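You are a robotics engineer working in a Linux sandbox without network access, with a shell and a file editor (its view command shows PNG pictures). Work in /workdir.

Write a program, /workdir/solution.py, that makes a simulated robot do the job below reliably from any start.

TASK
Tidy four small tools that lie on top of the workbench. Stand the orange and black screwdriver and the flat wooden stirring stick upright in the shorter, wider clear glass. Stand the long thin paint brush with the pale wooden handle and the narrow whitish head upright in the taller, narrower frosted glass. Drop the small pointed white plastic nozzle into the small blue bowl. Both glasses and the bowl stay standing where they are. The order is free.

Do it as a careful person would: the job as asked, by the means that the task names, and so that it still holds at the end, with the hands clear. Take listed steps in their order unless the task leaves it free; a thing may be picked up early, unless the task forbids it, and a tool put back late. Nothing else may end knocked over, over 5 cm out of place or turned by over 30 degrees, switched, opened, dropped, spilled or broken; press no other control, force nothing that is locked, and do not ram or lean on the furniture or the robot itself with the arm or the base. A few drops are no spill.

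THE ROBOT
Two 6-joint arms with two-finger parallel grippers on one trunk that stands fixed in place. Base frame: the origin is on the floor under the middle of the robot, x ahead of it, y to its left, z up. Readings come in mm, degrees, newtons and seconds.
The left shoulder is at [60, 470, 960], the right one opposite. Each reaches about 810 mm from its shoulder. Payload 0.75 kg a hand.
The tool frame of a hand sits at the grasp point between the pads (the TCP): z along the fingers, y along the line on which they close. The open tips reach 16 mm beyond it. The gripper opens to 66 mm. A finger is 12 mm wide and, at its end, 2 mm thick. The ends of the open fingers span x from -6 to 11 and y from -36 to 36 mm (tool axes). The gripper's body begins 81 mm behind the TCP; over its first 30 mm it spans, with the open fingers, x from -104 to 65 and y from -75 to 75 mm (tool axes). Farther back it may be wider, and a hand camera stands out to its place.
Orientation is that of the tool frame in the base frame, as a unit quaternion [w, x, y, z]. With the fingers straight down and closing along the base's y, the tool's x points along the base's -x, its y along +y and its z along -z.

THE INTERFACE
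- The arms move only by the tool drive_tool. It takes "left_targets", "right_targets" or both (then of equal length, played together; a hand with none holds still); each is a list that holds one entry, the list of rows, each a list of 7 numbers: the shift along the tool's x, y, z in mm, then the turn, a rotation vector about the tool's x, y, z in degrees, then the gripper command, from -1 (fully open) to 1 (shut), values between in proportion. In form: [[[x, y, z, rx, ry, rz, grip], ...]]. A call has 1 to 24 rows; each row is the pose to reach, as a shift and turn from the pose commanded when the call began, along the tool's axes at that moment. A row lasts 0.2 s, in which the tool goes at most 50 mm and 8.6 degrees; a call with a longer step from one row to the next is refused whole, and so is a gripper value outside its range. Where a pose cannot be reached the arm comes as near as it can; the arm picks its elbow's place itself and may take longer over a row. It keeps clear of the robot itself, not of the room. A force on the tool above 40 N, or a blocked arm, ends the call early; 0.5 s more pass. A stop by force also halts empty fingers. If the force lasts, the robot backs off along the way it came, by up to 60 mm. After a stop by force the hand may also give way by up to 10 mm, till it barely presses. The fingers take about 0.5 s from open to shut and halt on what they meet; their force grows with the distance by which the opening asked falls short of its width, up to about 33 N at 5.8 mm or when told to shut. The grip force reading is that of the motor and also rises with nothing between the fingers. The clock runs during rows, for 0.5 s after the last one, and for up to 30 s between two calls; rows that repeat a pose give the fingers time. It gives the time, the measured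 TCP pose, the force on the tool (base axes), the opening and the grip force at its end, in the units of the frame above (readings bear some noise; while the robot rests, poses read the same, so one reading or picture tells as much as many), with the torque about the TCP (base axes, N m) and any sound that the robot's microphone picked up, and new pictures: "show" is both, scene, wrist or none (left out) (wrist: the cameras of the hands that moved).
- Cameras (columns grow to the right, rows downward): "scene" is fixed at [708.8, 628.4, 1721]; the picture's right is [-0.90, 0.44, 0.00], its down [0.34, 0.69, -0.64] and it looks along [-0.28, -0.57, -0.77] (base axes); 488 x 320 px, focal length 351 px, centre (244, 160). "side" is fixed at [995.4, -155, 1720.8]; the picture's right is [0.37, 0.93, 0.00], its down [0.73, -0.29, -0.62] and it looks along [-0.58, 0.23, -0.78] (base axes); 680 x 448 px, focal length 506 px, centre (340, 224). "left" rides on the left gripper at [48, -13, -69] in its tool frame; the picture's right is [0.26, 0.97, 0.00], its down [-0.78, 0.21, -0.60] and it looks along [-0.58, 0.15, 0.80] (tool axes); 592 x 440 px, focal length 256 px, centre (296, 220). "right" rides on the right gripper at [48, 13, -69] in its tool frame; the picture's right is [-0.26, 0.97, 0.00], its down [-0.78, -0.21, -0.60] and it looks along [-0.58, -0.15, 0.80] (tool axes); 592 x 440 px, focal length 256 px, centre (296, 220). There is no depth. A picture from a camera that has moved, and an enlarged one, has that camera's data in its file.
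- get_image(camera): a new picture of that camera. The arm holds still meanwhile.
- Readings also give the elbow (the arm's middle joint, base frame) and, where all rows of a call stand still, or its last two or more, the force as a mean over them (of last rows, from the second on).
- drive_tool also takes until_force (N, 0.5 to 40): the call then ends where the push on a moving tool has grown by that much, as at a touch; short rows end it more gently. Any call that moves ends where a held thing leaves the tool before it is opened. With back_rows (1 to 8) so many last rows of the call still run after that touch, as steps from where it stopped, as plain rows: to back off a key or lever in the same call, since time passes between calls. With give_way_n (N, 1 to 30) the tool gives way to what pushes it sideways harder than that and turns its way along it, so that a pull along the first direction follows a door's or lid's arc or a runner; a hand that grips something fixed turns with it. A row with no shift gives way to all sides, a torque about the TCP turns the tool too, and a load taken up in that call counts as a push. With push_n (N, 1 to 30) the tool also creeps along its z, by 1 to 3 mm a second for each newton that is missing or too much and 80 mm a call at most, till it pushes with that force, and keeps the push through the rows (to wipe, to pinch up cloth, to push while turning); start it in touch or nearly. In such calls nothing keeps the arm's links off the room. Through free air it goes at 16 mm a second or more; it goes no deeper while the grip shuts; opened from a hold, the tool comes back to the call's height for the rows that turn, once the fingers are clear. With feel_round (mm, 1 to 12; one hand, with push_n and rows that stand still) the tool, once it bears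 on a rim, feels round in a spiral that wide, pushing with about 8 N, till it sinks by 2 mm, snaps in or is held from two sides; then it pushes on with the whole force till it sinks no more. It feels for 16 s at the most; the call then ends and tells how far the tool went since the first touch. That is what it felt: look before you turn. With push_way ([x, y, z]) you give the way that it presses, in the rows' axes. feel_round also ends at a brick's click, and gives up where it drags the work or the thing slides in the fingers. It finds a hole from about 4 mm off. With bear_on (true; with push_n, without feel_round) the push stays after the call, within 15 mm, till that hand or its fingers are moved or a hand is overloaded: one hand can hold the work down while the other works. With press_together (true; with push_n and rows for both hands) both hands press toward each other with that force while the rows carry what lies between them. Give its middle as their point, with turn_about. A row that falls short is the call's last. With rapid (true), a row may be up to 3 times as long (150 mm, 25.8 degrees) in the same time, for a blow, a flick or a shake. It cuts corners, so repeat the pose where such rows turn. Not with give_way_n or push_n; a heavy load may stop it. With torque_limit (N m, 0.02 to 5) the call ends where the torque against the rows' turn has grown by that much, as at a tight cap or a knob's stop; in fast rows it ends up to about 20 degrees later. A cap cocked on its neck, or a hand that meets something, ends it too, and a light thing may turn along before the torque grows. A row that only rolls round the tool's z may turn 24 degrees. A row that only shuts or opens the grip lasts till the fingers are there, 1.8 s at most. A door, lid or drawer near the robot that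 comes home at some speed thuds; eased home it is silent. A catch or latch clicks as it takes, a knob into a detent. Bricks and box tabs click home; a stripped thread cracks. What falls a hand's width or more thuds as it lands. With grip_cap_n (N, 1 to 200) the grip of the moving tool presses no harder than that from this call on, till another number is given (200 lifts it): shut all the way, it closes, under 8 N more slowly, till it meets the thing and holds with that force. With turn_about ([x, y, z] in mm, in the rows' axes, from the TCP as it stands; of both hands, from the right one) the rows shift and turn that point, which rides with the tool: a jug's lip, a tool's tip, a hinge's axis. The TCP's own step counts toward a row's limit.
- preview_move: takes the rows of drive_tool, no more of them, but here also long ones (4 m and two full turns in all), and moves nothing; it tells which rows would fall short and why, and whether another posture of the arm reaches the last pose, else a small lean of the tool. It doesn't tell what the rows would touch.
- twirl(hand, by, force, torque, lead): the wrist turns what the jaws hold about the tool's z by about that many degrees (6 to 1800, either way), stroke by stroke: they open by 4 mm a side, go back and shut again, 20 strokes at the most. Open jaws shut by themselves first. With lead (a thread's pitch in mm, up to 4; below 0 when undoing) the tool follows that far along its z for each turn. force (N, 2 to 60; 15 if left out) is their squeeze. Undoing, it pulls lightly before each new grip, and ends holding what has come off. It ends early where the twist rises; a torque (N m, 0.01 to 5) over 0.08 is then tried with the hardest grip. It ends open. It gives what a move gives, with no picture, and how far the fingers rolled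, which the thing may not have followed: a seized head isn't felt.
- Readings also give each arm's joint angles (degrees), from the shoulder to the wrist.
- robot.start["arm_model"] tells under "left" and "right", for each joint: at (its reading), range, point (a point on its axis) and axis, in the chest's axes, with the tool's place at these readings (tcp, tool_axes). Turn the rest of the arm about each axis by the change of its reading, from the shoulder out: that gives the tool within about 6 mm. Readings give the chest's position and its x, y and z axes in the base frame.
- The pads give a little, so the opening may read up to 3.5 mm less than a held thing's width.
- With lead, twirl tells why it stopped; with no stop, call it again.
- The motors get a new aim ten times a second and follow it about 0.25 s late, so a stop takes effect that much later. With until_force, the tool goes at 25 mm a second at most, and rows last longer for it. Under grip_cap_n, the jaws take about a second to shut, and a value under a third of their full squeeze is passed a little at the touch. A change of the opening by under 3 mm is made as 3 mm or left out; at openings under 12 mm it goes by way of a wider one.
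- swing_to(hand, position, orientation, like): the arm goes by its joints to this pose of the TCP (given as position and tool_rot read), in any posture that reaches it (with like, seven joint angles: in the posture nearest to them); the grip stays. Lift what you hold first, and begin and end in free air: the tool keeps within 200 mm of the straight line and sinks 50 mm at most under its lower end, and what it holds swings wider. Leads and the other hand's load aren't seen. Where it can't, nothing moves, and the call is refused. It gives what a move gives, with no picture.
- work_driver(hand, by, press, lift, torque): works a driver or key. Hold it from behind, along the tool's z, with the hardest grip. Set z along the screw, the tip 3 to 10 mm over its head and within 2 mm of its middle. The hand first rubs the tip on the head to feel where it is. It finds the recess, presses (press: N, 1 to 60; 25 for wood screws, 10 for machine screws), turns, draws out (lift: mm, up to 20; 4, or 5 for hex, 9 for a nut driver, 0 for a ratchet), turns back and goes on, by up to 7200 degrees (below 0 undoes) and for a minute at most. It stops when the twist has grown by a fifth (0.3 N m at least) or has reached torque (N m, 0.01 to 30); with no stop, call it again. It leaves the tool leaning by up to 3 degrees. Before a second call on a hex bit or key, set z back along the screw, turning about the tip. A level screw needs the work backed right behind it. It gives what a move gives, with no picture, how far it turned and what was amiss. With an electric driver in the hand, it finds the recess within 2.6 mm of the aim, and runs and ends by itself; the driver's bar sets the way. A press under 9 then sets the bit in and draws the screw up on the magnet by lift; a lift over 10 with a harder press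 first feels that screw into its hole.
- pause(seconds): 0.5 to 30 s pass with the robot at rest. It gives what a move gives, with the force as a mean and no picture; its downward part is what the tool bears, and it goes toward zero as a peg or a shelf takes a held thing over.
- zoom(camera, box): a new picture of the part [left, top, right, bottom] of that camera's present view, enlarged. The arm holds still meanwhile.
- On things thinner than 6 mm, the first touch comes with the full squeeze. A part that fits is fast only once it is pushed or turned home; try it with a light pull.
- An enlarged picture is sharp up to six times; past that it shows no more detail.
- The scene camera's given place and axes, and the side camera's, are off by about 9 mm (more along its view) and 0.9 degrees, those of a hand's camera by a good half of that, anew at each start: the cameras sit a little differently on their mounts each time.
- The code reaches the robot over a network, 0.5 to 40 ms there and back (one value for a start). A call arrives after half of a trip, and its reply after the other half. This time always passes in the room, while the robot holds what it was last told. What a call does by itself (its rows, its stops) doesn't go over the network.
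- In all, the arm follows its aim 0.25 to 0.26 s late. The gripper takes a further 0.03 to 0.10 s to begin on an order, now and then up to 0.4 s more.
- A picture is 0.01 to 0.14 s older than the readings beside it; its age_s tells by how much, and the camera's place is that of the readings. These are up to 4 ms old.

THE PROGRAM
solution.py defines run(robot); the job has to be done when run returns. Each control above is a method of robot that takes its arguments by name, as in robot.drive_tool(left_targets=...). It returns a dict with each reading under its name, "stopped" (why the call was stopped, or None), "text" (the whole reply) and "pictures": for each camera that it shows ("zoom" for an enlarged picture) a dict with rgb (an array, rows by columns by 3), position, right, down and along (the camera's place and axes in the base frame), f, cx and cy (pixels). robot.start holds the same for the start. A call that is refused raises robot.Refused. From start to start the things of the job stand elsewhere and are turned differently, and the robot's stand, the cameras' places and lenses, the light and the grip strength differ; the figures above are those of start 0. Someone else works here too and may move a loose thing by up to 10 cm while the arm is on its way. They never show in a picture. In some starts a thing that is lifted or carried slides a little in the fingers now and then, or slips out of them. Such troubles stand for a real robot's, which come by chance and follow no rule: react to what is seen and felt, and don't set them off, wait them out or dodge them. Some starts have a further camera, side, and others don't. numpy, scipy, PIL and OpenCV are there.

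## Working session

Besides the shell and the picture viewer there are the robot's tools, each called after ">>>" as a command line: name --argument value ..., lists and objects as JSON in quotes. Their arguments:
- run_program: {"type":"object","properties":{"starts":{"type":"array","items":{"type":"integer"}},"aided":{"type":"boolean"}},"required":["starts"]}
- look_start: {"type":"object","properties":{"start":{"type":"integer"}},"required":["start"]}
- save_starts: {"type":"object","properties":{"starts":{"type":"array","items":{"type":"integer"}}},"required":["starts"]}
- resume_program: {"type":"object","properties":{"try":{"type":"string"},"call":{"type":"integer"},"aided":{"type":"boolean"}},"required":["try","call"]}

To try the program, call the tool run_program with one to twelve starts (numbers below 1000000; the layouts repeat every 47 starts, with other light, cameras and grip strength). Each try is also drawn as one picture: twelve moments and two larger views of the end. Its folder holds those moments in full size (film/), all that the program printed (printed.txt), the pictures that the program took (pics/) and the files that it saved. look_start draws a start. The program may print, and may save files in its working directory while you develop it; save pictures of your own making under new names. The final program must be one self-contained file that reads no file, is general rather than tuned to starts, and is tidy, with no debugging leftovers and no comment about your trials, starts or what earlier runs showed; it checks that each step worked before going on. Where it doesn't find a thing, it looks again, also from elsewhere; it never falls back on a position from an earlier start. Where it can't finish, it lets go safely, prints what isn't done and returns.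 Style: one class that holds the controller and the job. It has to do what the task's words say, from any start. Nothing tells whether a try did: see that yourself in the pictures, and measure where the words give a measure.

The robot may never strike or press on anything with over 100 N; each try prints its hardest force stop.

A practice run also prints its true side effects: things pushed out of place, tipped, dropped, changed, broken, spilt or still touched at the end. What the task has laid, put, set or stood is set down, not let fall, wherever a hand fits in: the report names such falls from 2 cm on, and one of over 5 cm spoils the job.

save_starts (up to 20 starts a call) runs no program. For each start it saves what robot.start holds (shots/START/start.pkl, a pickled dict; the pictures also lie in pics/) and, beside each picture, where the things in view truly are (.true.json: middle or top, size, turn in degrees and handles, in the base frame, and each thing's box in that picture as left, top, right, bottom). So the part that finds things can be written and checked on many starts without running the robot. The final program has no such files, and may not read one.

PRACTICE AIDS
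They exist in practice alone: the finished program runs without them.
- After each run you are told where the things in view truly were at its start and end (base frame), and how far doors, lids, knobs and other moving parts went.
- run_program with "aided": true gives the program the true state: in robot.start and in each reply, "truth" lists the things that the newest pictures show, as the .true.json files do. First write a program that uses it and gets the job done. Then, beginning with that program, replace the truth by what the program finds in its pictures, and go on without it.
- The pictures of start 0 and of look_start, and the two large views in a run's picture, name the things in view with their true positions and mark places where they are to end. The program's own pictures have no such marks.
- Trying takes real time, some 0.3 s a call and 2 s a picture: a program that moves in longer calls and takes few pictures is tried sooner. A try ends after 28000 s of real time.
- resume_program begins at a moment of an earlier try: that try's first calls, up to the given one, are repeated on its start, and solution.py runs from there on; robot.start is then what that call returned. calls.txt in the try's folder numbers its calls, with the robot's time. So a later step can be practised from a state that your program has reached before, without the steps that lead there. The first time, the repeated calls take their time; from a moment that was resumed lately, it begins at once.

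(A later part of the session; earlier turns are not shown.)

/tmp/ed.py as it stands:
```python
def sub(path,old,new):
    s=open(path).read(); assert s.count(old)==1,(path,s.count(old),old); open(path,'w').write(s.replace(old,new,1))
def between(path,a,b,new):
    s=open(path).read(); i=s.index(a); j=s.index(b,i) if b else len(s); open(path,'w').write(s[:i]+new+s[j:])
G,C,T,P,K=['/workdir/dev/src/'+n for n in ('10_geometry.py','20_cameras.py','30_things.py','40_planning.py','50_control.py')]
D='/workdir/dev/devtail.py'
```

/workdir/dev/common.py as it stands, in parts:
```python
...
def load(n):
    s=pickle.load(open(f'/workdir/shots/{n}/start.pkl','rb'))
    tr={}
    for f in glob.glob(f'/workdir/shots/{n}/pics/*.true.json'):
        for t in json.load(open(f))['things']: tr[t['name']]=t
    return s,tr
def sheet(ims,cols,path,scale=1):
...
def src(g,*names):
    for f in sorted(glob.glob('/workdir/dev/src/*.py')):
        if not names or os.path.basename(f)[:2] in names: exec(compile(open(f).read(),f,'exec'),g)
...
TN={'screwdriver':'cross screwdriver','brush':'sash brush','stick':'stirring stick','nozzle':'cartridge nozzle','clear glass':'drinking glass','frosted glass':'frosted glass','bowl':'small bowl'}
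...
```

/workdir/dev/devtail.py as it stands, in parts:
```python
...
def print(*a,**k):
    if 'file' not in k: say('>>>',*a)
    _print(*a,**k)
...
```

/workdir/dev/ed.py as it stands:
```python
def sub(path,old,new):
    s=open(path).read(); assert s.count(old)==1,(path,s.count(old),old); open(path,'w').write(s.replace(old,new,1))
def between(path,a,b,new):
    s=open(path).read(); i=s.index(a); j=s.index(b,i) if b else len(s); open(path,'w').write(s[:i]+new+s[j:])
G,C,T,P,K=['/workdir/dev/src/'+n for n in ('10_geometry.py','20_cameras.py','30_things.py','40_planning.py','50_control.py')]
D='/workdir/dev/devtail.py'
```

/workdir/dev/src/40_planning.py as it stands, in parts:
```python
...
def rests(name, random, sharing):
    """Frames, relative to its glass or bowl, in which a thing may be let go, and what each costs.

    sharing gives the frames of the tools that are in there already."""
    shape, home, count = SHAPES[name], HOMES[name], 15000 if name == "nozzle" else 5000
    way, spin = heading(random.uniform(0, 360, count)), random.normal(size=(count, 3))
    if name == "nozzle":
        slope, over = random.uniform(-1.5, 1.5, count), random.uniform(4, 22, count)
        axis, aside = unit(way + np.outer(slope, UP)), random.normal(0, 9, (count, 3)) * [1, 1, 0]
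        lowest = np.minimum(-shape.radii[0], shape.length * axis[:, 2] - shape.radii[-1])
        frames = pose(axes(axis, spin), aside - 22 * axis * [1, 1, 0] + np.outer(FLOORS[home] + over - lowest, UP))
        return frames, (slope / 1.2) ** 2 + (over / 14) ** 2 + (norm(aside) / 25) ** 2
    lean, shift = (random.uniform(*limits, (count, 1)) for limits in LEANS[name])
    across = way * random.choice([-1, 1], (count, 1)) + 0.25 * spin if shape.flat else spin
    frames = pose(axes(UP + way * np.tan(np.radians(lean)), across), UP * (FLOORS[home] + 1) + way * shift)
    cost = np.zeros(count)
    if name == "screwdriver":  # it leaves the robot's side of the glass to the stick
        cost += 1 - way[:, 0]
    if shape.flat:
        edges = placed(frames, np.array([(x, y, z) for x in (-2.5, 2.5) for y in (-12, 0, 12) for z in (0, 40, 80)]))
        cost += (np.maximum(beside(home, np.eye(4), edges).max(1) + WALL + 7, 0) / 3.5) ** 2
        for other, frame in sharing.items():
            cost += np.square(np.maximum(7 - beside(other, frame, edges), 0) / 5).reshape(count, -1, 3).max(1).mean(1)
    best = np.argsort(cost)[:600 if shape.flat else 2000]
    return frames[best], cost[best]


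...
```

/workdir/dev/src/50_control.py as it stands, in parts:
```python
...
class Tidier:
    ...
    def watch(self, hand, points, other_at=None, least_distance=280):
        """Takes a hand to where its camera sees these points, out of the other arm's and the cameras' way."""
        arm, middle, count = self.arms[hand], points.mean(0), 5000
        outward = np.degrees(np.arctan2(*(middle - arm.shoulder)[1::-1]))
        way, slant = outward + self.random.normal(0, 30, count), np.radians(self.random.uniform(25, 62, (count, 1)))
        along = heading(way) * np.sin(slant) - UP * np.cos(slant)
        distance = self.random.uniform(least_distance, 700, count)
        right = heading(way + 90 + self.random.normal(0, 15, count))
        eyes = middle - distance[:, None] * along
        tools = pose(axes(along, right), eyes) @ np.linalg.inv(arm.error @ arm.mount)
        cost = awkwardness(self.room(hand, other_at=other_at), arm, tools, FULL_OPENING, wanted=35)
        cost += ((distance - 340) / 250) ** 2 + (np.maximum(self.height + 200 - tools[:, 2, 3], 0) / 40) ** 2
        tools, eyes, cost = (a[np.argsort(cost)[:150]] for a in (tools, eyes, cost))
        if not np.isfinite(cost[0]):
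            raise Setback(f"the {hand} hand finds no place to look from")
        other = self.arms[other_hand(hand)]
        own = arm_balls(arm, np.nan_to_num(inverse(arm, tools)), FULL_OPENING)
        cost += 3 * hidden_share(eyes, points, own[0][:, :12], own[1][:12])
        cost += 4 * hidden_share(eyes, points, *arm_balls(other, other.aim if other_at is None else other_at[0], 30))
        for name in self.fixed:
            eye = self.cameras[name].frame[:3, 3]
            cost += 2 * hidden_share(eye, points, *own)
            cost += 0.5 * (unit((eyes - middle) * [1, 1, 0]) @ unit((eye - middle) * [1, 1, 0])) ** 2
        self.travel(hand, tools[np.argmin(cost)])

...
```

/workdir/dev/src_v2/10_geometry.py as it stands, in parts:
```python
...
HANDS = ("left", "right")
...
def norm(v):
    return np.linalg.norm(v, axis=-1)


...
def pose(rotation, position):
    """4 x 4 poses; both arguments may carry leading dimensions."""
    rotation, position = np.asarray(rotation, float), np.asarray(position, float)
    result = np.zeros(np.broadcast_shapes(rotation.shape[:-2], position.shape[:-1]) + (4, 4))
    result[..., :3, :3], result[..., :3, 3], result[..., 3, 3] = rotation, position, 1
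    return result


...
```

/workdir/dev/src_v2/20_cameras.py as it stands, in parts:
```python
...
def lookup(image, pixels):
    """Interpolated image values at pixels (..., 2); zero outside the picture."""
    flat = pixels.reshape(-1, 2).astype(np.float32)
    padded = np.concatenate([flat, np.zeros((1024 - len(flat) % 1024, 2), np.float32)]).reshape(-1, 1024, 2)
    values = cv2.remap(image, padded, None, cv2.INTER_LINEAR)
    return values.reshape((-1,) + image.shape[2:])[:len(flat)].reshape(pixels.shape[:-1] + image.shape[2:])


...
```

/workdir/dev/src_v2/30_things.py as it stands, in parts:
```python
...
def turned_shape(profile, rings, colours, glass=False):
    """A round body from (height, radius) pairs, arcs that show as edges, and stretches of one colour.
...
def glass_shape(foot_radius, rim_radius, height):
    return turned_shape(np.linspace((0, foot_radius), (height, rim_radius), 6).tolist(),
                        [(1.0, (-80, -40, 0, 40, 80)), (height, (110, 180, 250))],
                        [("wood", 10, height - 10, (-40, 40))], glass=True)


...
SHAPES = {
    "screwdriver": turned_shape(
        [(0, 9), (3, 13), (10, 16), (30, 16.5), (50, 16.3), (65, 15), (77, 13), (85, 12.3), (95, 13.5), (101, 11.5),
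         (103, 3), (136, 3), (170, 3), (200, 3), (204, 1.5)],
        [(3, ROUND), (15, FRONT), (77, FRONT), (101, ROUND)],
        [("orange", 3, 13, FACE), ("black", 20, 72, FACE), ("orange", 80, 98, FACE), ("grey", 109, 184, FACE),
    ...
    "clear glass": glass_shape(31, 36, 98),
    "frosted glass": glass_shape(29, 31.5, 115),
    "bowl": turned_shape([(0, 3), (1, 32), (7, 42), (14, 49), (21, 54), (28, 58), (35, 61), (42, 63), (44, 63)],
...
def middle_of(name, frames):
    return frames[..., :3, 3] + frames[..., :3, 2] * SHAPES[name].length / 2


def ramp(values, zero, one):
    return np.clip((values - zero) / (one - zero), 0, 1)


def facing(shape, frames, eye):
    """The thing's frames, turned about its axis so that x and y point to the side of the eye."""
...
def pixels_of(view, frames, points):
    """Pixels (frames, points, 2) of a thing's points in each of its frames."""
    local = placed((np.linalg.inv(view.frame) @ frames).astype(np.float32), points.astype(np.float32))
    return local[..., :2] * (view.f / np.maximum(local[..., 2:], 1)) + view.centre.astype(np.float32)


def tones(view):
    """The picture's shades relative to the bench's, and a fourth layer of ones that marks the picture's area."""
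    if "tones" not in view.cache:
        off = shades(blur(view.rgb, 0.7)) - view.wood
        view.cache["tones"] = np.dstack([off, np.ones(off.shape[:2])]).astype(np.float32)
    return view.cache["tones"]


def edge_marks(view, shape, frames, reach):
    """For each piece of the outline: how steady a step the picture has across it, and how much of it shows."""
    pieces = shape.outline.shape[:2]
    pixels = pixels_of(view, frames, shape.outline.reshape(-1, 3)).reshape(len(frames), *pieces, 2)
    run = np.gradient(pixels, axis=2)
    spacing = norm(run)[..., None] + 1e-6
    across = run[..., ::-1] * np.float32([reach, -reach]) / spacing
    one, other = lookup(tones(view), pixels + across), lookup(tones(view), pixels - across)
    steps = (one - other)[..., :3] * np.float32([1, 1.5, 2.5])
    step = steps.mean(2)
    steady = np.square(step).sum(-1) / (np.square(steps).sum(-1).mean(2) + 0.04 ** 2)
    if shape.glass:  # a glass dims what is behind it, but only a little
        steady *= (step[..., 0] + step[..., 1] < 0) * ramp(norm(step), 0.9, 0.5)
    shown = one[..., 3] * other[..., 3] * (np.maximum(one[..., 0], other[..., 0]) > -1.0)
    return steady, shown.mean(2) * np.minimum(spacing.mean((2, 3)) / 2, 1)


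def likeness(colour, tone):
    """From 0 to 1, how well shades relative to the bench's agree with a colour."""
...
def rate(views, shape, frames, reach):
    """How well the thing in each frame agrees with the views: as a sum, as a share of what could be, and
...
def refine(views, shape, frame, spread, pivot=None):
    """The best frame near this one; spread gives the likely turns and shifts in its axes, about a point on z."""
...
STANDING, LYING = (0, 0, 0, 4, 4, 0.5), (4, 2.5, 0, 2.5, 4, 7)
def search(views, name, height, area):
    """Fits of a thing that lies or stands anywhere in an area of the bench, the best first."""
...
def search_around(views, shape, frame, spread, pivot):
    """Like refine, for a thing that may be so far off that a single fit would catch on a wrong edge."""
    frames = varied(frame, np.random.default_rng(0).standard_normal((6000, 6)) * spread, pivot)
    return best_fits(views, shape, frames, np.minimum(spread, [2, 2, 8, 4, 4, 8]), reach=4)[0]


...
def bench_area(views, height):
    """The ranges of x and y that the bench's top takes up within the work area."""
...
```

```bash
cd /workdir; awk '/PICK brush/{p=1} p' runs/014_start16/dev.log | grep -v "find\|plan\|settle" | cut -c1-170 | sed -n 5,46p; cd runs/014_start16; python -c "
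import cv2,numpy as np,glob
f=[glob.glob('v%03d_*'%n)[0] for n in (32,33,36,38)]; print(f)
ims=[cv2.imread(x) for x in f]; ims=[i[:,:720] for i in ims]
cv2.imwrite('/tmp/a.png',np.vstack([np.hstack(ims[:2]),np.hstack(ims[2:])]))"
```

```text
[214 t270 c54]   has_moved frosted glass False  q0.52/s1.2 [ 0.6 -0.   0.2] 2
[216 t273 c54]   align left True err [1.2 1.1 1.3] [ 1.5  0.1 -1.2]
[217 t273 c54]   has_moved brush False 31 q0.63/s1.6 [-0.2 -0.6 -0.9] 2
[218 t275 c54]   grip left 44 -> 44.0 0.0 tcp [409.9 360.3 958.2]
[220 t278 c54]   grip left 0 -> 15.2 27.7 tcp [409.5 356.9 922.2]
[222 t280 c55]   align left True err [1.2 1.  1.3] [ 1.6 -0.   0.2]
[223 t280 c55]   load True 32 ec q 0.63 d [-0.  1.  2.] [1. 1. 0.] foot [-216.  -78.   90.] err [-0. -1.  1.] w15.2
[223 t280 c55] PUT
[224 t280 c55]   align right True err [ 1.4 -0.   1.8] [ 0.3 -1.1  1.3]
[225 t280 c55]   has_moved frosted glass False  q0.60/s0.8 [-0.8  0.2 -0. ] 1
[226 t287 c56]   travel left [ 615.2  314.3 1173.7] q [  31.9   19.8   66.8  -65.9   62.4 -101. ] free 41
[228 t288 c56]   align left True err [ 1.4 -0.1  0.8] [ 1.5 -2.7  3.3]
[229 t288 c56]   align right True err [1.5 0.1 1.8] [ 0.2 -1.  -0.4]
[231 t288 c56]   has_moved frosted glass False  q0.61/s0.8 [ 0. -0. -0.] 1
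[231 t288 c57]   load True 33 ec q 0.48 0.54 d [ 12. -22. -14.] [-1.  1. -0.] foot [-27.  16. 137.] err [-23.  11. -17.] w15.2
[234 t292 c58]   align left True err [ 1.6 -0.3  1. ] [ 3.  -2.1  3.3]
[235 t292 c58]   align right True err [1.5 0.1 1.7] [-0.7 -1.3  0.5]
[237 t292 c58]   has_moved frosted glass False  q0.60/s0.8 [-0.1  0.   0. ] 1
[237 t292 c58]   load True 34 ec q 0.54 d [-2.  3. -3.] [1. 1. 0.] foot [ -2.   1. 154.] err [-23.  11. -18.] w15.2
[239 t293 c59]   align left True err [ 1.5 -0.6  0.9] [ 2.3 -2.5  4.5]
[240 t293 c59]   align right True err [1.5 0.2 1.7] [-1.2 -1.4 -0.4]
[242 t293 c59]   has_moved frosted glass False  q0.60/s0.8 [ 0.  0. -0.] 1
[242 t293 c59]   load True 35 ec q 0.53 d [ 2. -0. -1.] [-0.  0.  0.] foot [ -7.  -0. 152.] err [-24.  11. -18.] w15.2
[244 t295 c59]   align left True err [ 1.5 -0.5  1. ] [ 2.6 -2.1  3.5]
[245 t295 c60]   align right True err [ 1.3 -0.1  1.9] [ 1.1 -1.2  2.3]
[247 t295 c60]   has_moved frosted glass False  q0.60/s0.8 [-0.5  0.3  0. ] 1
[247 t295 c60]   load True 36 ec q 0.53 d [-1.  1. -1.] [ 0.  0. -0.] foot [ -5.   0. 154.] err [-24.  11. -19.] w15.2
[249 t298 c60]   align left True err [ 1.6 -0.1  1.1] [ 6.3 -1.1  2.4]
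[250 t298 c61]   align right True err [ 1.4 -0.   1.8] [ 0.6 -1.3  1.4]
[252 t298 c61]   has_moved frosted glass False  q0.56/s0.8 [-0.1  0.2  0. ] 1
[252 t298 c61]   load True 37 ec q 0.55 d [-0. -0. -4.] [-0.  0.  0.] foot [ 0. -1. 91.] err [-23.  11. -18.] w15.2
[256 t303 c61] >>> the brush meets something on its way down
[258 t306 c61]   align right True err [ 1.3 -0.3  2. ] [ 2.4 -0.2  3.5]
[259 t306 c61]   has_moved frosted glass False  q0.60/s0.8 [ 1.2 -0.8 -0. ] 1
[262 t320 c62]   travel left [ 602.1  278.4 1190.1] q [  4.4  18.5  63.4  58.2  61.7 110.2] free 42
[265 t322 c62]   align left True err [-1.9 -1.1  1.5] [0.4 4.1 5.5]
[266 t322 c62]   align right True err [ 1.5 -0.1  1.9] [ 1.  -0.5  1.2]
[268 t322 c62]   has_moved frosted glass False  q0.60/s0.8 [-0.4  0.2 -0. ] 1
[268 t322 c63]   load True 38 ec q 0.20 0.50 d [-10.  24.  23.] [ 1. -1. -0.] foot [-29. -26. 167.] err [-1. -2. -2.] w15.0
[270 t325 c64]   align left True err [-2.  -1.1  1.8] [1.8 5.4 5.5]
[271 t325 c64]   align right True err [ 1.4 -0.2  2. ] [ 1.9 -0.6  1.7]
[273 t325 c64]   has_moved frosted glass False  q0.61/s0.8 [ 0.4 -0.2 -0. ] 1
['v032_load.jpg', 'v033_load.jpg', 'v036_load.jpg', 'v038_load.jpg']
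```

View /tmp/a.png

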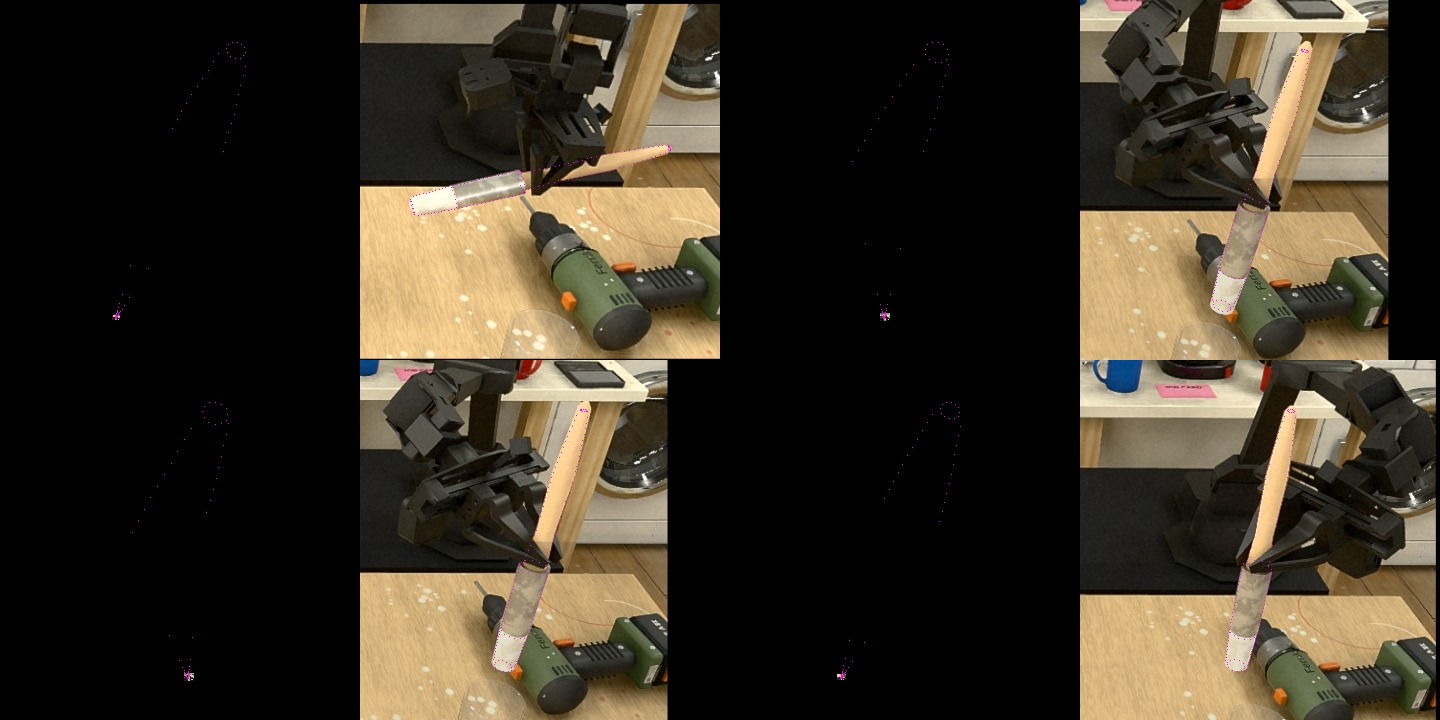

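```bash
cd /workdir/dev; cat t_load.py; cat > /tmp/t1.py <<'E'
import sys; sys.path.insert(0,'/workdir/dev')
from common import *
src(globals())
k=pickle.load(open('/workdir/runs/014_start16/k033_load.pkl','rb')); sh=SHAPES[k['name']]; V=k['views']; F=k['frame']; pv=k['pivot']
a=refine(V,sh,F,(2,3,0,4,4,6),pv); b=search_around(V,sh,F,(3,5,0,9,9,12),pv)
ims=[]
for f in (Record(frame=F),a,b):
    print((np.linalg.inv(F)@f.frame)[:3,3],[np.round(np.ravel(rate([v],sh,f.frame[None],1.2)),2).tolist() for v in V])
    im=V[0].rgb.copy()
    for p in pixels_of(V[0],facing(sh,f.frame[None],V[0].frame[:3,3]),sh.outline.reshape(-1,3))[0]:
        if abs(p).max()<2000: cv2.circle(im,(int(p[0]),int(p[1])),1,(255,0,255),-1)
    ims.append(im)
sheet(ims,3,'/tmp/a.png',.8)
E
python /tmp/t1.py
```

```text
import sys,time
from common import *
src(globals())
for f in sys.argv[1:]:
    K=pickle.load(open(f,'rb')); shape=SHAPES[K['name']]; t=time.time()
    a=refine(K['views'],shape,K['frame'],(2,3,2*shape.flat,4,4,6),K['pivot']); t1=time.time()
    b=search_around(K['views'],shape,K['frame'],(3,5,3*shape.flat,9,9,12),K['pivot']); t2=time.time()
    c=search_around(K['views'],shape,K['frame'],(3,30,3*shape.flat,7,7,25),K['pivot'])
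    print(f[-22:],K['name'],[('%.2f'%x.quality,middle_of(K['name'],x.frame)) for x in (a,b,c)],'%.1f %.1f'%(t1-t,t2-t1))
[0. 0. 0.] [[1.47, 0.09, 0.48], [12.92, 0.45, 0.92]]
[-2.1  0.   0.7] [[2.63, 0.15, 0.48], [17.16, 0.6, 0.9]]
[ 12.  -22.2 -14.5] [[2.55, 0.29, 0.18], [15.31, 0.54, 0.91]]
```

View /tmp/a.png

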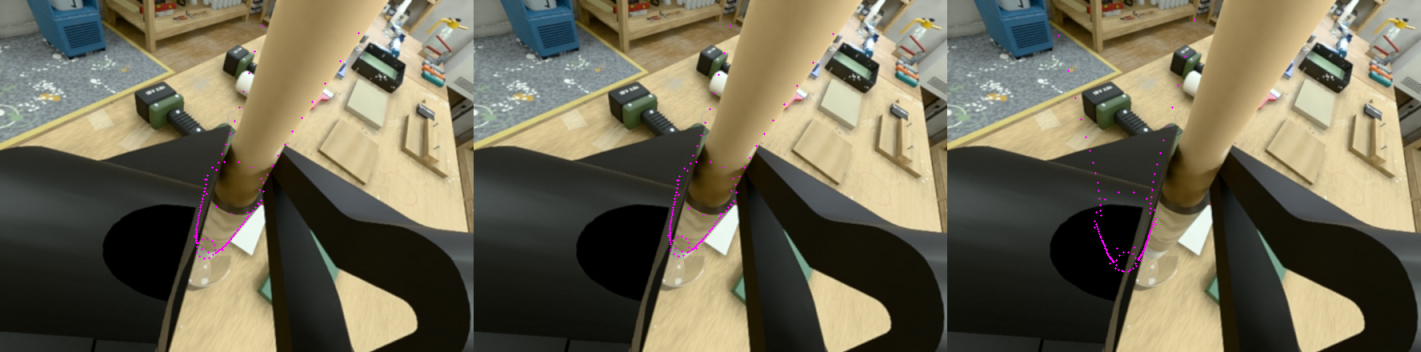

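```bash
cd /workdir/dev; cat > /tmp/t2.py <<'E'
import sys; sys.path.insert(0,'/workdir/dev')
from common import *
src(globals())
run,name=sys.argv[1],sys.argv[2]; xy=eval(sys.argv[3])
k=pickle.load(open(f'/workdir/runs/{run}/k000_survey.pkl','rb')); V=k['views']; sh=SHAPES[name]
f=refine(V,sh,pose(np.eye(3),[*xy,k['height']]),STANDING); print(f.quality,f.frame[:3,3])
top=[];bot=[]
for v in V:
    r=np.ravel(rate([v],sh,f.frame[None],1.2))
    if r[2]<.2: continue
    T=facing(sh,f.frame[None],v.frame[:3,3]); st,shown=edge_marks(v,sh,T,max(1.1,1.2*v.f/norm(f.frame[:3,3]-v.frame[:3,3])))
    print(v.name,r.round(2).tolist(),(st[0]*10).round().astype(int))
    px=pixels_of(v,T,sh.outline.reshape(-1,3))[0]; lo,hi=px.min(0),px.max(0); c=(lo+hi)/2; s=300/(max(hi-lo)*1.3+10)
    M=np.array([[s,0,150-s*c[0]],[0,s,150-s*c[1]]],float); im=cv2.warpAffine(v.rgb,M,(300,300),flags=cv2.INTER_CUBIC); top.append(im.copy())
    for p in px@M[:,:2].T+M[:,2]: cv2.circle(im,(int(p[0]+.5),int(p[1]+.5)),1,(255,0,255),-1)
    bot.append(im)
sheet(top+bot,len(top),'/tmp/a.png')
E
python /tmp/t2.py 014_start15 'frosted glass' '(574,282)'; grep -h "find frosted\|find clear" ../runs/01[234]_*/dev.log | grep "^\[2[0-9] " | awk '{print $5, $8,$9,$10}' | sort | awk '{printf "%s %s | ", $1,$2} END {print ""}'
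```

```text
0.37843008412177176 [573.8 282.2 880.8]
scene [2.68, 0.17, 0.84] [ 9  9  5  0  0 10 10  8  0  0  6  1  1  5  0  0]
left [5.7, 0.39, 0.77] [9 9 9 4 0 9 9 9 1 5 3 5 6 7 0 2]
left [8.65, 0.56, 0.81] [10  8  9  9  6 10 10  9  9  8  4  6  5  4  6  2]
left [2.84, 0.3, 0.44] [0 3 1 1 0 9 9 9 4 0 6 5 4 0 0 0]
right [3.04, 0.21, 0.77] [9 8 8 8 8 4 0 0 0 0 7 5 2 4 0 0]
clear q0.48/s3.3 | clear q0.48/s4.1 | clear q0.52/s4.4 | clear q0.54/s3.8 | clear q0.56/s3.7 | clear q0.56/s4.6 | clear q0.56/s4.8 | clear q0.56/s4.9 | clear q0.59/s2.4 | clear q0.59/s2.7 | clear q0.59/s3.4 | clear q0.59/s3.9 | clear q0.59/s4.9 | clear q0.60/s4.9 | clear q0.61/s4.1 | clear q0.61/s4.9 | clear q0.62/s3.3 | clear q0.62/s3.6 | clear q0.65/s2.2 | clear q0.65/s4.8 | frosted q0.37/s3.7 | frosted q0.38/s3.6 | frosted q0.38/s4.8 | frosted q0.40/s4.8 | frosted q0.40/s4.9 | frosted q0.42/s3.6 | frosted q0.42/s5.3 | frosted q0.44/s3.5 | frosted q0.44/s4.2 | frosted q0.45/s3.2 | frosted q0.45/s4.2 | frosted q0.45/s4.4 | frosted q0.46/s4.0 | frosted q0.47/s3.8 | frosted q0.48/s4.5 | frosted q0.50/s3.7 | frosted q0.50/s4.5 | frosted q0.51/s3.6 | frosted q0.53/s4.0 | frosted q0.54/s4.8 | 
```

View /tmp/a.png

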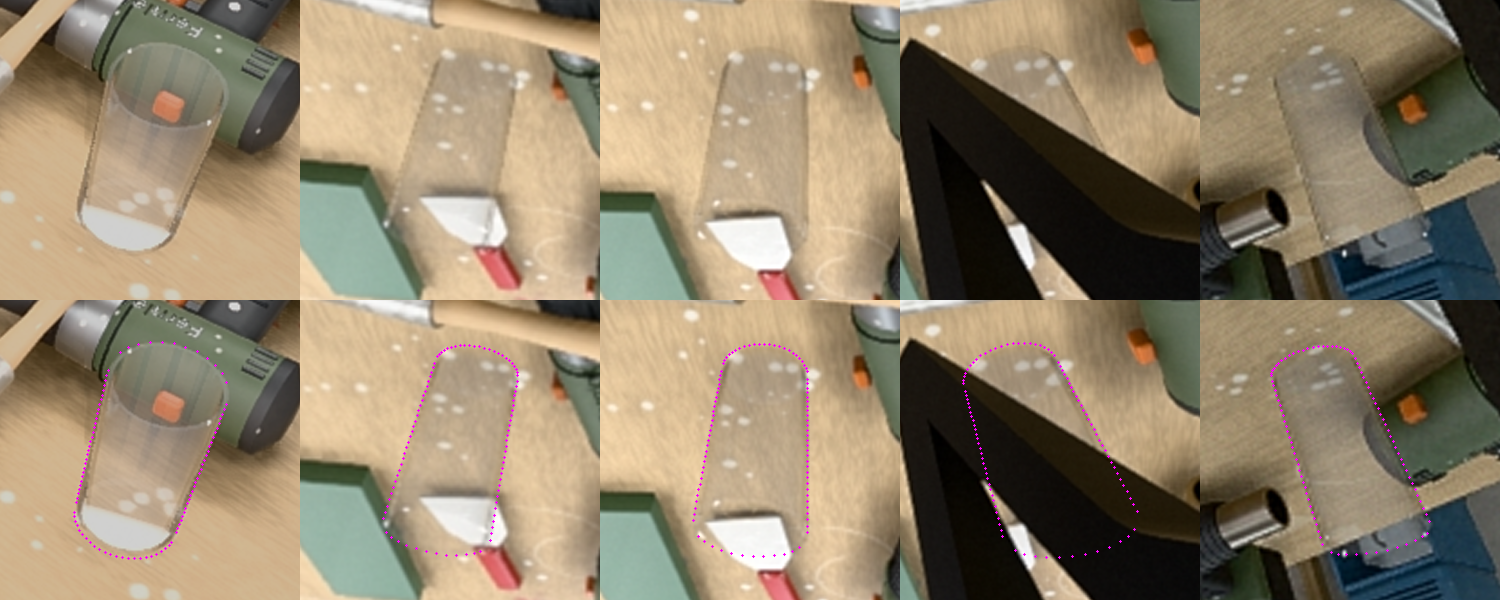

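```bash
cd /workdir/dev; cat > t_glass.py <<'E'
import sys,re
from common import *
src(globals())
def cases():
    for d in sorted(glob.glob('/workdir/runs/01[2-9]_start*')):
        n=int(d.split('start')[1]); tr=load(n%47)[1]
        k=pickle.load(open(d+'/k000_survey.pkl','rb')); yield d[-11:],[v for v in k['views'] if v.name!='side'],k['height'],tr
if __name__=='__main__':
    out={}
    for i,(tag,V,H,tr) in enumerate(cases()):
        if i%2!=int(sys.argv[1]): continue
        area=bench_area(V,H); s=tag; c={}
        for name in ('frosted glass','clear glass'):
            fits=search(V,name,H,area); c[name]=[f.frame for f in fits]; s+=' | '
            for f in fits:
                who=[w[0].upper() for w in ('frosted glass','clear glass') if norm(f.frame[:2,3]-tr[TN[w]]['centre'][:2])<22]
                s+=' %s %2.0f/%.2f'%((who+['-'])[0],f.score,f.quality)
        print(s,flush=True); out[tag]=c
    pickle.dump(out,open(f'/tmp/glass{sys.argv[1]}.pkl','wb'))
E
export OMP_NUM_THREADS=1; (python t_glass.py 0 > /tmp/p0.txt 2>&1 & python t_glass.py 1 > /tmp/p1.txt 2>&1; wait); cat /tmp/p0.txt /tmp/p1.txt
```

```text
/012_start1 |  F 22/0.40 C  8/0.20 -  8/0.20 -  9/0.19 |  C 26/0.62 - 10/0.25 -  9/0.22 -  9/0.22
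/012_start4 |  F 30/0.50 C 22/0.32 - 11/0.29 -  9/0.24 |  C 34/0.53 - 13/0.36 - 13/0.34 F 15/0.25
/013_start0 |  F 28/0.39 C 22/0.31 - 12/0.23 -  8/0.20 |  C 38/0.56 - 13/0.29 - 13/0.29 F 14/0.20
013_start11 |  F 30/0.45 - 12/0.29 C 13/0.28 -  9/0.23 |  C 23/0.55 - 14/0.35 - 13/0.35 - 12/0.31
/013_start2 |  F 27/0.48 C 14/0.25 - 11/0.22 -  9/0.22 |  C 22/0.41 - 13/0.32 - 13/0.30 F 14/0.27
/013_start6 |  F 29/0.48 -  6/0.37 C 16/0.26 -  9/0.22 |  C 32/0.53 F 13/0.22 - 10/0.24 -  8/0.22
/013_start8 |  F 24/0.40 C 13/0.29 - 12/0.26 C 10/0.23 |  C 29/0.63 F 16/0.29 - 11/0.27 - 12/0.26
014_start13 |  F 31/0.51 C 28/0.33 - 11/0.31 - 10/0.30 |  C 45/0.56 F 17/0.30 - 11/0.34 - 12/0.32
014_start15 |  F 23/0.38 C 24/0.29 - 12/0.24 - 12/0.20 |  C 44/0.56 - 14/0.29 - 14/0.28 F 14/0.25
014_start17 |  F 23/0.37 C 19/0.28 - 11/0.23 -  8/0.15 |  C 41/0.61 - 10/0.23 - 10/0.23 F 12/0.21
014_start51 |  F 31/0.50 C 21/0.32 - 12/0.22 - 12/0.18 |  C 34/0.54 - 15/0.32 - 14/0.29 - 13/0.29
012_start21 |  F 35/0.56 C 18/0.27 -  9/0.21 -  8/0.17 |  C 35/0.53 F 15/0.25 - 11/0.25 - 10/0.26
/012_start5 |  F 34/0.53 C 14/0.28 -  8/0.19 -  8/0.18 |  C 28/0.54 F 19/0.30 - 10/0.24 -  9/0.22
013_start10 |  F 27/0.49 C 15/0.28 -  8/0.26 -  7/0.16 |  C 35/0.65 C 34/0.64 F 14/0.27 -  9/0.31
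013_start12 |  F 29/0.44 C 20/0.30 - 10/0.25 - 11/0.21 |  C 43/0.66 C 42/0.65 F 17/0.27 - 10/0.27
/013_start3 |  F 21/0.32 C 20/0.29 - 10/0.20 -  8/0.15 |  C 40/0.60 - 10/0.22 F 12/0.19 -  8/0.17
/013_start7 |  F 25/0.46 C 21/0.30 - 13/0.24 - 11/0.20 |  C 38/0.55 F 15/0.30 - 12/0.28 - 10/0.22
/013_start9 |  F 24/0.41 - 13/0.26 -  9/0.23 - 11/0.20 |  C 21/0.50 - 14/0.29 F 14/0.26 - 13/0.25
014_start14 |  F 25/0.42 - 10/0.22 C  8/0.19 -  9/0.17 |  C 25/0.59 F 14/0.24 - 11/0.26 - 10/0.23
014_start16 |  F 25/0.45 C 13/0.29 - 12/0.27 - 10/0.21 |  C 27/0.59 F 18/0.36 - 13/0.33 - 13/0.29
014_start18 |  F 29/0.47 C 19/0.28 -  9/0.22 -  9/0.22 |  C 34/0.56 F 16/0.27 - 10/0.25 -  9/0.22
014_start56 |  F 26/0.44 C 10/0.24 -  6/0.16 -  9/0.14 |  C 24/0.65 F 17/0.32 -  8/0.31 -  8/0.29
```

```bash
cd /workdir/dev; cat > /tmp/t3.py <<'E'
import sys; sys.path.insert(0,'/workdir/dev')
import t_glass as tg
from t_glass import *
C={**pickle.load(open('/tmp/glass0.pkl','rb')),**pickle.load(open('/tmp/glass1.pkl','rb'))}
def mk(w0,eps,signfree):
    def edge_marks(view, shape, frames, reach):
        pieces = shape.outline.shape[:2]
        pixels = pixels_of(view, frames, shape.outline.reshape(-1, 3)).reshape(len(frames), *pieces, 2)
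        run = np.gradient(pixels, axis=2)
        spacing = norm(run)[..., None] + 1e-6
        across = run[..., ::-1] * np.float32([reach, -reach]) / spacing
        one, other = lookup(tones(view), pixels + across), lookup(tones(view), pixels - across)
        steps = (one - other)[..., :3] * np.float32([1, 1.5, 2.5])
        step = steps.mean(2)
        steady = np.square(step).sum(-1) / (np.square(steps).sum(-1).mean(2) + eps ** 2)
        shown = one[..., 3] * other[..., 3] * (np.maximum(one[..., 0], other[..., 0]) > -1.0)
        steady *= (step[..., 0] + step[..., 1] < 0) * ramp(norm(step), 0.9, 0.5)
        shown = shown*(w0+(1-w0)*likeness('wood',other if signfree==0 else one))
        return steady, shown.mean(2) * np.minimum(spacing.mean((2, 3)) / 2, 1)
    return edge_marks
def gs(f,r,h,low=1.0,spots=True,arcs=(-80,-40,0,40,80)):
    return turned_shape(np.linspace((0,f),(h,r),6).tolist(),[(low,arcs),(h,(110,180,250))],[("wood",10,h-10,(-40,40))]*spots,glass=True)
base=dict(SHAPES)
VAR=[('base',mk(1,.04,0),base),('out',mk(.2,.04,0),base),('out nospot',mk(.1,.04,0),{'frosted glass':gs(29,31.5,115,spots=False),'clear glass':gs(31,36,98,spots=False)}),
 ('out low4',mk(.2,.04,0),{'frosted glass':gs(28.5,31.5,115,4.),'clear glass':gs(31,36,98,4.)}),('out eps',mk(.2,.025,0),base),('in',mk(.2,.04,1),base)]
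VAR=VAR[int(sys.argv[1])::2]; R={v[0]:{} for v in VAR}
for tag,V,H,tr in cases():
    for vn,em,S in VAR:
        tg.edge_marks=em
        for name in ('frosted glass','clear glass'):
            for F in C[tag][name]:
                f=refine(V,S[name],F,STANDING)
                who=([w[0].upper() for w in ('frosted glass','clear glass') if norm(f.frame[:2,3]-tr[TN[w]]['centre'][:2])<22]+['-'])[0]
                R[vn].setdefault((name[0],who),[]).append((f.score,f.quality))
for vn in R:
    print(vn)
    for k in sorted(R[vn]):
        a=np.array(R[vn][k]); print('  ',k,'score',np.percentile(a[:,0],[0,50,100]).round(0),'q',(100*np.percentile(a[:,1],[0,10,50,90,100])).round(0))
E
export OMP_NUM_THREADS=1; (python /tmp/t3.py 0 > /tmp/p0.txt 2>&1 & python /tmp/t3.py 1 > /tmp/p1.txt 2>&1; wait); cat /tmp/p0.txt /tmp/p1.txt
```

```text
base
   ('c', '-') score [ 8. 12. 15.] q [18. 23. 28. 34. 36.]
   ('c', 'C') score [22. 34. 45.] q [42. 53. 57. 65. 66.]
   ('c', 'F') score [12. 15. 19.] q [19. 21. 27. 31. 36.]
   ('f', '-') score [ 6. 10. 14.] q [14. 18. 22. 29. 37.]
   ('f', 'C') score [ 8. 17. 28.] q [19. 23. 28. 32. 33.]
   ('f', 'F') score [21. 27. 35.] q [32. 38. 46. 51. 57.]
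out nospot
   ('c', '-') score [ 7. 11. 14.] q [18. 27. 34. 40. 45.]
   ('c', 'C') score [20. 31. 44.] q [48. 54. 64. 68. 70.]
   ('c', 'F') score [10. 13. 17.] q [19. 21. 26. 33. 37.]
   ('f', '-') score [ 4.  9. 14.] q [15. 22. 28. 35. 48.]
   ('f', 'C') score [ 6. 16. 27.] q [16. 22. 29. 37. 38.]
   ('f', 'F') score [21. 26. 33.] q [48. 48. 52. 58. 60.]
out eps
   ('c', '-') score [ 8. 12. 16.] q [24. 28. 35. 41. 46.]
   ('c', 'C') score [23. 35. 47.] q [53. 58. 65. 69. 74.]
   ('c', 'F') score [14. 19. 22.] q [24. 29. 35. 41. 46.]
   ('f', '-') score [ 4. 11. 14.] q [18. 22. 29. 35. 40.]
   ('f', 'C') score [ 9. 19. 29.] q [23. 28. 33. 37. 39.]
   ('f', 'F') score [23. 31. 38.] q [46. 52. 58. 62. 66.]
out
   ('c', '-') score [ 6. 10. 14.] q [18. 22. 30. 36. 39.]
   ('c', 'C') score [22. 33. 44.] q [49. 55. 62. 66. 70.]
   ('c', 'F') score [10. 15. 19.] q [18. 24. 29. 35. 38.]
   ('f', '-') score [ 3.  9. 12.] q [13. 17. 23. 30. 34.]
   ('f', 'C') score [ 8. 17. 26.] q [19. 24. 30. 33. 35.]
   ('f', 'F') score [21. 28. 35.] q [41. 47. 53. 57. 60.]
out low4
   ('c', '-') score [ 5. 10. 15.] q [16. 22. 29. 35. 42.]
   ('c', 'C') score [22. 34. 45.] q [52. 58. 64. 69. 70.]
   ('c', 'F') score [10. 16. 20.] q [18. 26. 31. 36. 41.]
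   ('f', '-') score [ 4.  8. 12.] q [14. 17. 22. 29. 37.]
   ('f', 'C') score [ 8. 18. 27.] q [21. 27. 31. 34. 36.]
   ('f', 'F') score [21. 29. 35.] q [43. 49. 55. 59. 61.]
in
   ('c', '-') score [ 5.  9. 13.] q [15. 21. 28. 34. 38.]
   ('c', 'C') score [21. 33. 44.] q [47. 54. 60. 66. 69.]
   ('c', 'F') score [ 9. 15. 19.] q [17. 23. 28. 34. 37.]
   ('f', '-') score [ 3.  8. 11.] q [11. 15. 21. 28. 33.]
   ('f', 'C') score [ 8. 17. 25.] q [20. 25. 30. 32. 34.]
   ('f', 'F') score [21. 27. 35.] q [38. 44. 50. 56. 60.]
```

```bash
cd /workdir/dev; cat > /tmp/e.py <<'E'
import sys; sys.path.insert(0,'/workdir/dev')
from ed import *
sub(T,'''    if shape.glass:  # a glass dims what is behind it, but only a little
        steady *= (step[..., 0] + step[..., 1] < 0) * ramp(norm(step), 0.9, 0.5)
    shown = one[..., 3] * other[..., 3] * (np.maximum(one[..., 0], other[..., 0]) > -1.0)
''','''    shown = one[..., 3] * other[..., 3] * (np.maximum(one[..., 0], other[..., 0]) > -1.0)
    if shape.glass:  # a glass dims the wood behind it a little; before other things it hardly shows
        steady *= (step[..., 0] + step[..., 1] < 0) * ramp(norm(step), 0.9, 0.5)
        shown *= 0.2 + 0.8 * likeness("wood", other)
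''')
sub(T,'[(1.0, (-80, -40, 0, 40, 80))','[(4.0, (-80, -40, 0, 40, 80))')
sub(T,'glass_shape(29, 31.5, 115)','glass_shape(28.5, 31.5, 115)')
sub(K,'self.random.uniform(25, 62, (count, 1))','self.random.uniform(25, 74, (count, 1))')
sub(K,'cost += ((distance - 340) / 250) ** 2 + (np','cost += (np.maximum(slant[:, 0] - 1, 0) / 0.25) ** 2\n        cost += ((distance - 340) / 250) ** 2 + (np')
sub(P,'random.uniform(4, 22, count)','random.uniform(9, 24, count)')
sub(P,'(over / 14) ** 2','(over / 18) ** 2')
E
python /tmp/e.py; cat > t_hold.py <<'E'
import sys,time
from common import *
src(globals())
def old(V,sh,F,pv):
    fit=refine(V,sh,F,(2,3,2*sh.flat,4,4,6),pv)
    for sp in ((3,5,3*sh.flat,9,9,12),(3,30,3*sh.flat,7,7,25)):
        if fit.quality<.52-.003*sp[1]: fit=max(fit,search_around(V,sh,F,sp,pv),key=merit)
    return fit
def new(V,sh,F,pv):
    fit=refine(V,sh,F,(1.5,3,2*sh.flat,3,3,6),pv)
    for sp in ((1.5,5,2*sh.flat,5,2.5,12),(1.5,30,2*sh.flat,5,2.5,25)):
        if fit.quality<.52-.003*sp[1]: fit=max(fit,search_around(V,sh,F,sp,pv),key=lambda f:f.score)
    return fit
for d in sorted(glob.glob('/workdir/runs/01[234]_start*'))[int(sys.argv[1])::2]:
    rows=[]; last=None; n=0
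    for f in sorted(glob.glob(d+'/k*_load.pkl')):
        K=pickle.load(open(f,'rb')); name=K['name']; sh=SHAPES[name]; n=n+1 if name==last else 0; last=name
        if name=='nozzle' or n not in (1,4): continue
        V=[v for v in K['views'] if v.name!='side']; t=np.array(K['truth'][TN[name]]['centre'])
        one=[v for v in V if v.name=='scene' or (v is V[0] and v.name in HANDS)]
        r=[fn(W,sh,K['frame'],K['pivot']) for W,fn in ((K['views'],new),(V,old),(V,new),(one,new))]
        rows.append((f[-13:-9],name,[(x.quality,middle_of(name,x.frame)-t,norm(x.frame[:3,3]-r[0].frame[:3,3])) for x in r]))
    off=np.median([r[2][0][1] for r in rows],0)
    print(d[-11:],off,'all/old/new/one max mid err',[round(max(norm(r[2][i][1]-off) for r in rows)) for i in range(4)],'foot vs all',[round(max(r[2][i][2] for r in rows)) for i in range(1,4)],'minq',['%.2f'%min(r[2][i][0] for r in rows) for i in range(4)],flush=True)
E
export OMP_NUM_THREADS=1; (timeout 560 python t_hold.py 0 > /tmp/p0.txt 2>&1 & timeout 560 python t_hold.py 1 > /tmp/p1.txt 2>&1; wait); cat /tmp/p0.txt /tmp/p1.txt
```

```text
/012_start1 [ 1.4 -0.1  0. ] all/old/new/one max mid err [4, 4, 4, 4] foot vs all [1, 2, 1] minq ['0.40', '0.41', '0.41', '0.34']
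/012_start4 [1.9 1.2 3.1] all/old/new/one max mid err [7, 10, 12, 17] foot vs all [15, 4, 18] minq ['0.44', '0.45', '0.48', '0.46']
/013_start0 [ 0.4 -0.7  0.1] all/old/new/one max mid err [4, 5, 5, 6] foot vs all [2, 2, 8] minq ['0.48', '0.42', '0.42', '0.35']
013_start11 [3.7 2.9 0.7] all/old/new/one max mid err [3, 5, 3, 3] foot vs all [7, 1, 2] minq ['0.53', '0.45', '0.45', '0.37']
/013_start2 [ 1.2 -3.2 -0.3] all/old/new/one max mid err [3, 7, 8, 40] foot vs all [8, 7, 97] minq ['0.42', '0.29', '0.28', '0.28']
/013_start6 [ 1.4 -0.5 -0.4] all/old/new/one max mid err [4, 11, 4, 5] foot vs all [13, 2, 6] minq ['0.47', '0.36', '0.33', '0.33']
/013_start8 [ 3.7  0.4 -0.7] all/old/new/one max mid err [4, 4, 4, 6] foot vs all [5, 4, 5] minq ['0.57', '0.51', '0.51', '0.51']
014_start13 [1.3 4.9 1.5] all/old/new/one max mid err [3, 4, 3, 7] foot vs all [1, 0, 8] minq ['0.43', '0.43', '0.43', '0.40']
014_start15 [ 3.1 -0.7  1.3] all/old/new/one max mid err [13, 4, 13, 5] foot vs all [13, 0, 11] minq ['0.48', '0.51', '0.48', '0.46']
014_start17 [3.2 0.1 1. ] all/old/new/one max mid err [4, 4, 4, 6] foot vs all [0, 0, 3] minq ['0.53', '0.53', '0.53', '0.46']
014_start51 [-0.3  0.7  0.5] all/old/new/one max mid err [4, 4, 4, 9] foot vs all [0, 0, 11] minq ['0.54', '0.54', '0.54', '0.46']
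012_start21 [ 1.6 -0.4 -0.1] all/old/new/one max mid err [4, 4, 11, 23] foot vs all [1, 9, 21] minq ['0.41', '0.42', '0.42', '0.35']
/012_start5 [1.2 0.5 0.3] all/old/new/one max mid err [3, 3, 3, 4] foot vs all [3, 2, 2] minq ['0.55', '0.55', '0.55', '0.47']
013_start10 [ 7.9 -0.5 -0.1] all/old/new/one max mid err [3, 3, 3, 3] foot vs all [2, 2, 2] minq ['0.47', '0.46', '0.46', '0.46']
013_start12 [ 2.7  5.1 -0.8] all/old/new/one max mid err [3, 4, 4, 4] foot vs all [2, 2, 4] minq ['0.61', '0.58', '0.58', '0.51']
/013_start3 [ 4.3 -2.5 -0.4] all/old/new/one max mid err [3, 3, 4, 9] foot vs all [2, 1, 7] minq ['0.47', '0.49', '0.49', '0.43']
/013_start7 [-1.2 -0.4 -0.4] all/old/new/one max mid err [4, 4, 4, 6] foot vs all [1, 2, 5] minq ['0.55', '0.49', '0.50', '0.48']
/013_start9 [2.1 2.7 0.9] all/old/new/one max mid err [4, 29, 4, 4] foot vs all [30, 4, 4] minq ['0.45', '0.42', '0.41', '0.41']
014_start14 [-1.5  0.8 -1.1] all/old/new/one max mid err [24, 24, 24, 24] foot vs all [7, 0, 6] minq ['0.46', '0.46', '0.46', '0.37']
014_start16 [ 0.5 -0.4 -0.2] all/old/new/one max mid err [32, 33, 32, 32] foot vs all [30, 0, 9] minq ['0.48', '0.53', '0.48', '0.48']
014_start18 [ 3.6 -1.6  0.4] all/old/new/one max mid err [4, 4, 4, 4] foot vs all [2, 0, 4] minq ['0.49', '0.49', '0.49', '0.40']
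014_start56 [1.3 2.2 0.4] all/old/new/one max mid err [4, 4, 4, 5] foot vs all [1, 0, 3] minq ['0.45', '0.45', '0.45', '0.33']
```

```bash
cd /workdir; for r in 014_start14 014_start15 012_start21 012_start4; do echo $r; grep " load \|PICK" runs/$r/dev.log | awk '/PICK/{p=($0!~/nozzle/)} p' | awk '/PICK/{n=0; print $NF; next} {n++; if(n==2||n==5) print}' | cut -c18-150; done
```

```text
014_start14

load True 14 eci q 0.51 d [ 0. -2.  1.] [-1.  0. -0.] foot [ 10.  12. 126.] err [ 2.  1. -1.] w5.0
load True 17 eci q 0.47 0.47 d [-0.  1.  1.] [0. 0. 0.] foot [ 7.  2. 34.] err [2. 1. 1.] w5.0

load True 23 eci q 0.46 0.44 d [-7. -5.  2.] [-1.  2.  1.] foot [-27.  29. 133.] err [-1.  0. -3.] w22.7
load True 26 eci q 0.48 0.44 d [ 0. -2. -0.] [-0.  0.  1.] foot [-12.   8.  32.] err [-1.  1. -1.] w22.7

load True 34 ec q 0.47 0.47 d [-1. -1.  0.] [-0.  1. -0.] foot [ -7.   8. 149.] err [-3. -2. -1.] w14.8
load True 37 ec q 0.52 d [-0.  1. -2.] [ 0. -0.  0.] foot [-3.  1. 89.] err [ -6.  20. -15.] w14.6
014_start15



load True 25 eci q 0.57 d [-2.  0. -0.] [ 0.  1. -0.] foot [  6.  15. 148.] err [ 3. -1.  1.] w13.3
load True 28 eci q 0.53 d [-0.  1.  0.] [ 0. -0.  0.] foot [-4.  2. 27.] err [ 3. -0.  2.] w13.3


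load True 40 eci q 0.57 d [-2.  0.  1.] [0. 1. 0.] foot [ 20.  10. 137.] err [ 3. -4. -0.] w4.8
load True 43 eci q 0.59 d [-1.  0. -2.] [ 0.  0. -0.] foot [ 6.  0. 29.] err [ 2. -4.  1.] w4.8

load True 50 eci q 0.53 d [-6. -1.  3.] [-0.  2. -3.] foot [-23.  20. 140.] err [ 3. -1.  3.] w22.8
load False 53 eci q 0.46 0.51 d [  0.  -0. -15.] [-0.  1. 11.] foot [-17.  12.  69.] err [3. 0. 1.] w22.8
012_start21

load True 14 cii q 0.66 d [-2.  5.  2.] [-1.  1. -0.] foot [  8.   6. 138.] err [ 4. -2. -1.] w5.0
load True 17 cii q 0.60 d [-0. -0. -0.] [-0.  0.  0.] foot [ 3.  7. 30.] err [ 5. -2.  1.] w5.0

load True 23 icie q 0.52 d [1. 4. 1.] [ 0. -0. -1.] foot [ -0. -36. 141.] err [ 1.  0. -2.] w22.7
load True 26 icie q 0.57 d [-0. -0.  0.] [-0. -0.  0.] foot [ -4. -15.  31.] err [ 1.  0. -0.] w22.7

load True 33 ecii q 0.53 d [-4. -1.  1.] [ 0.  3. -0.] foot [  4.   6. 156.] err [2. 1. 1.] w14.9
load True 36 ecii q 0.41 0.41 d [ 0. -0. -0.] [-0.  0.  0.] foot [ 1. -3. 26.] err [ 1. -1. -0.] w14.7
012_start4

oad True 9 eici q 0.59 d [ 0.  1. -2.] [-0.  0. -0.] foot [ 18.   4. 151.] err [6. 1. 1.] w5.0
load True 12 eici q 0.56 d [-0.  1.  5.] [ 0. -0. -0.] foot [ 8.  2. 85.] err [6. 1. 0.] w5.0

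load True 19 iice q 0.42 0.43 d [2. 3. 5.] [ 0. -1. -2.] foot [-16. -11. 146.] err [2. 1. 5.] w22.7
load True 22 iice q 0.48 0.48 d [-0.  1. -3.] [ 0. -0.  0.] foot [-11. -12.  25.] err [2. 2. 8.] w22.7

load True 28 eici q 0.56 d [-4. -0.  2.] [-0.  1. -0.] foot [ -8.   6. 159.] err [0. 3. 3.] w14.4
```

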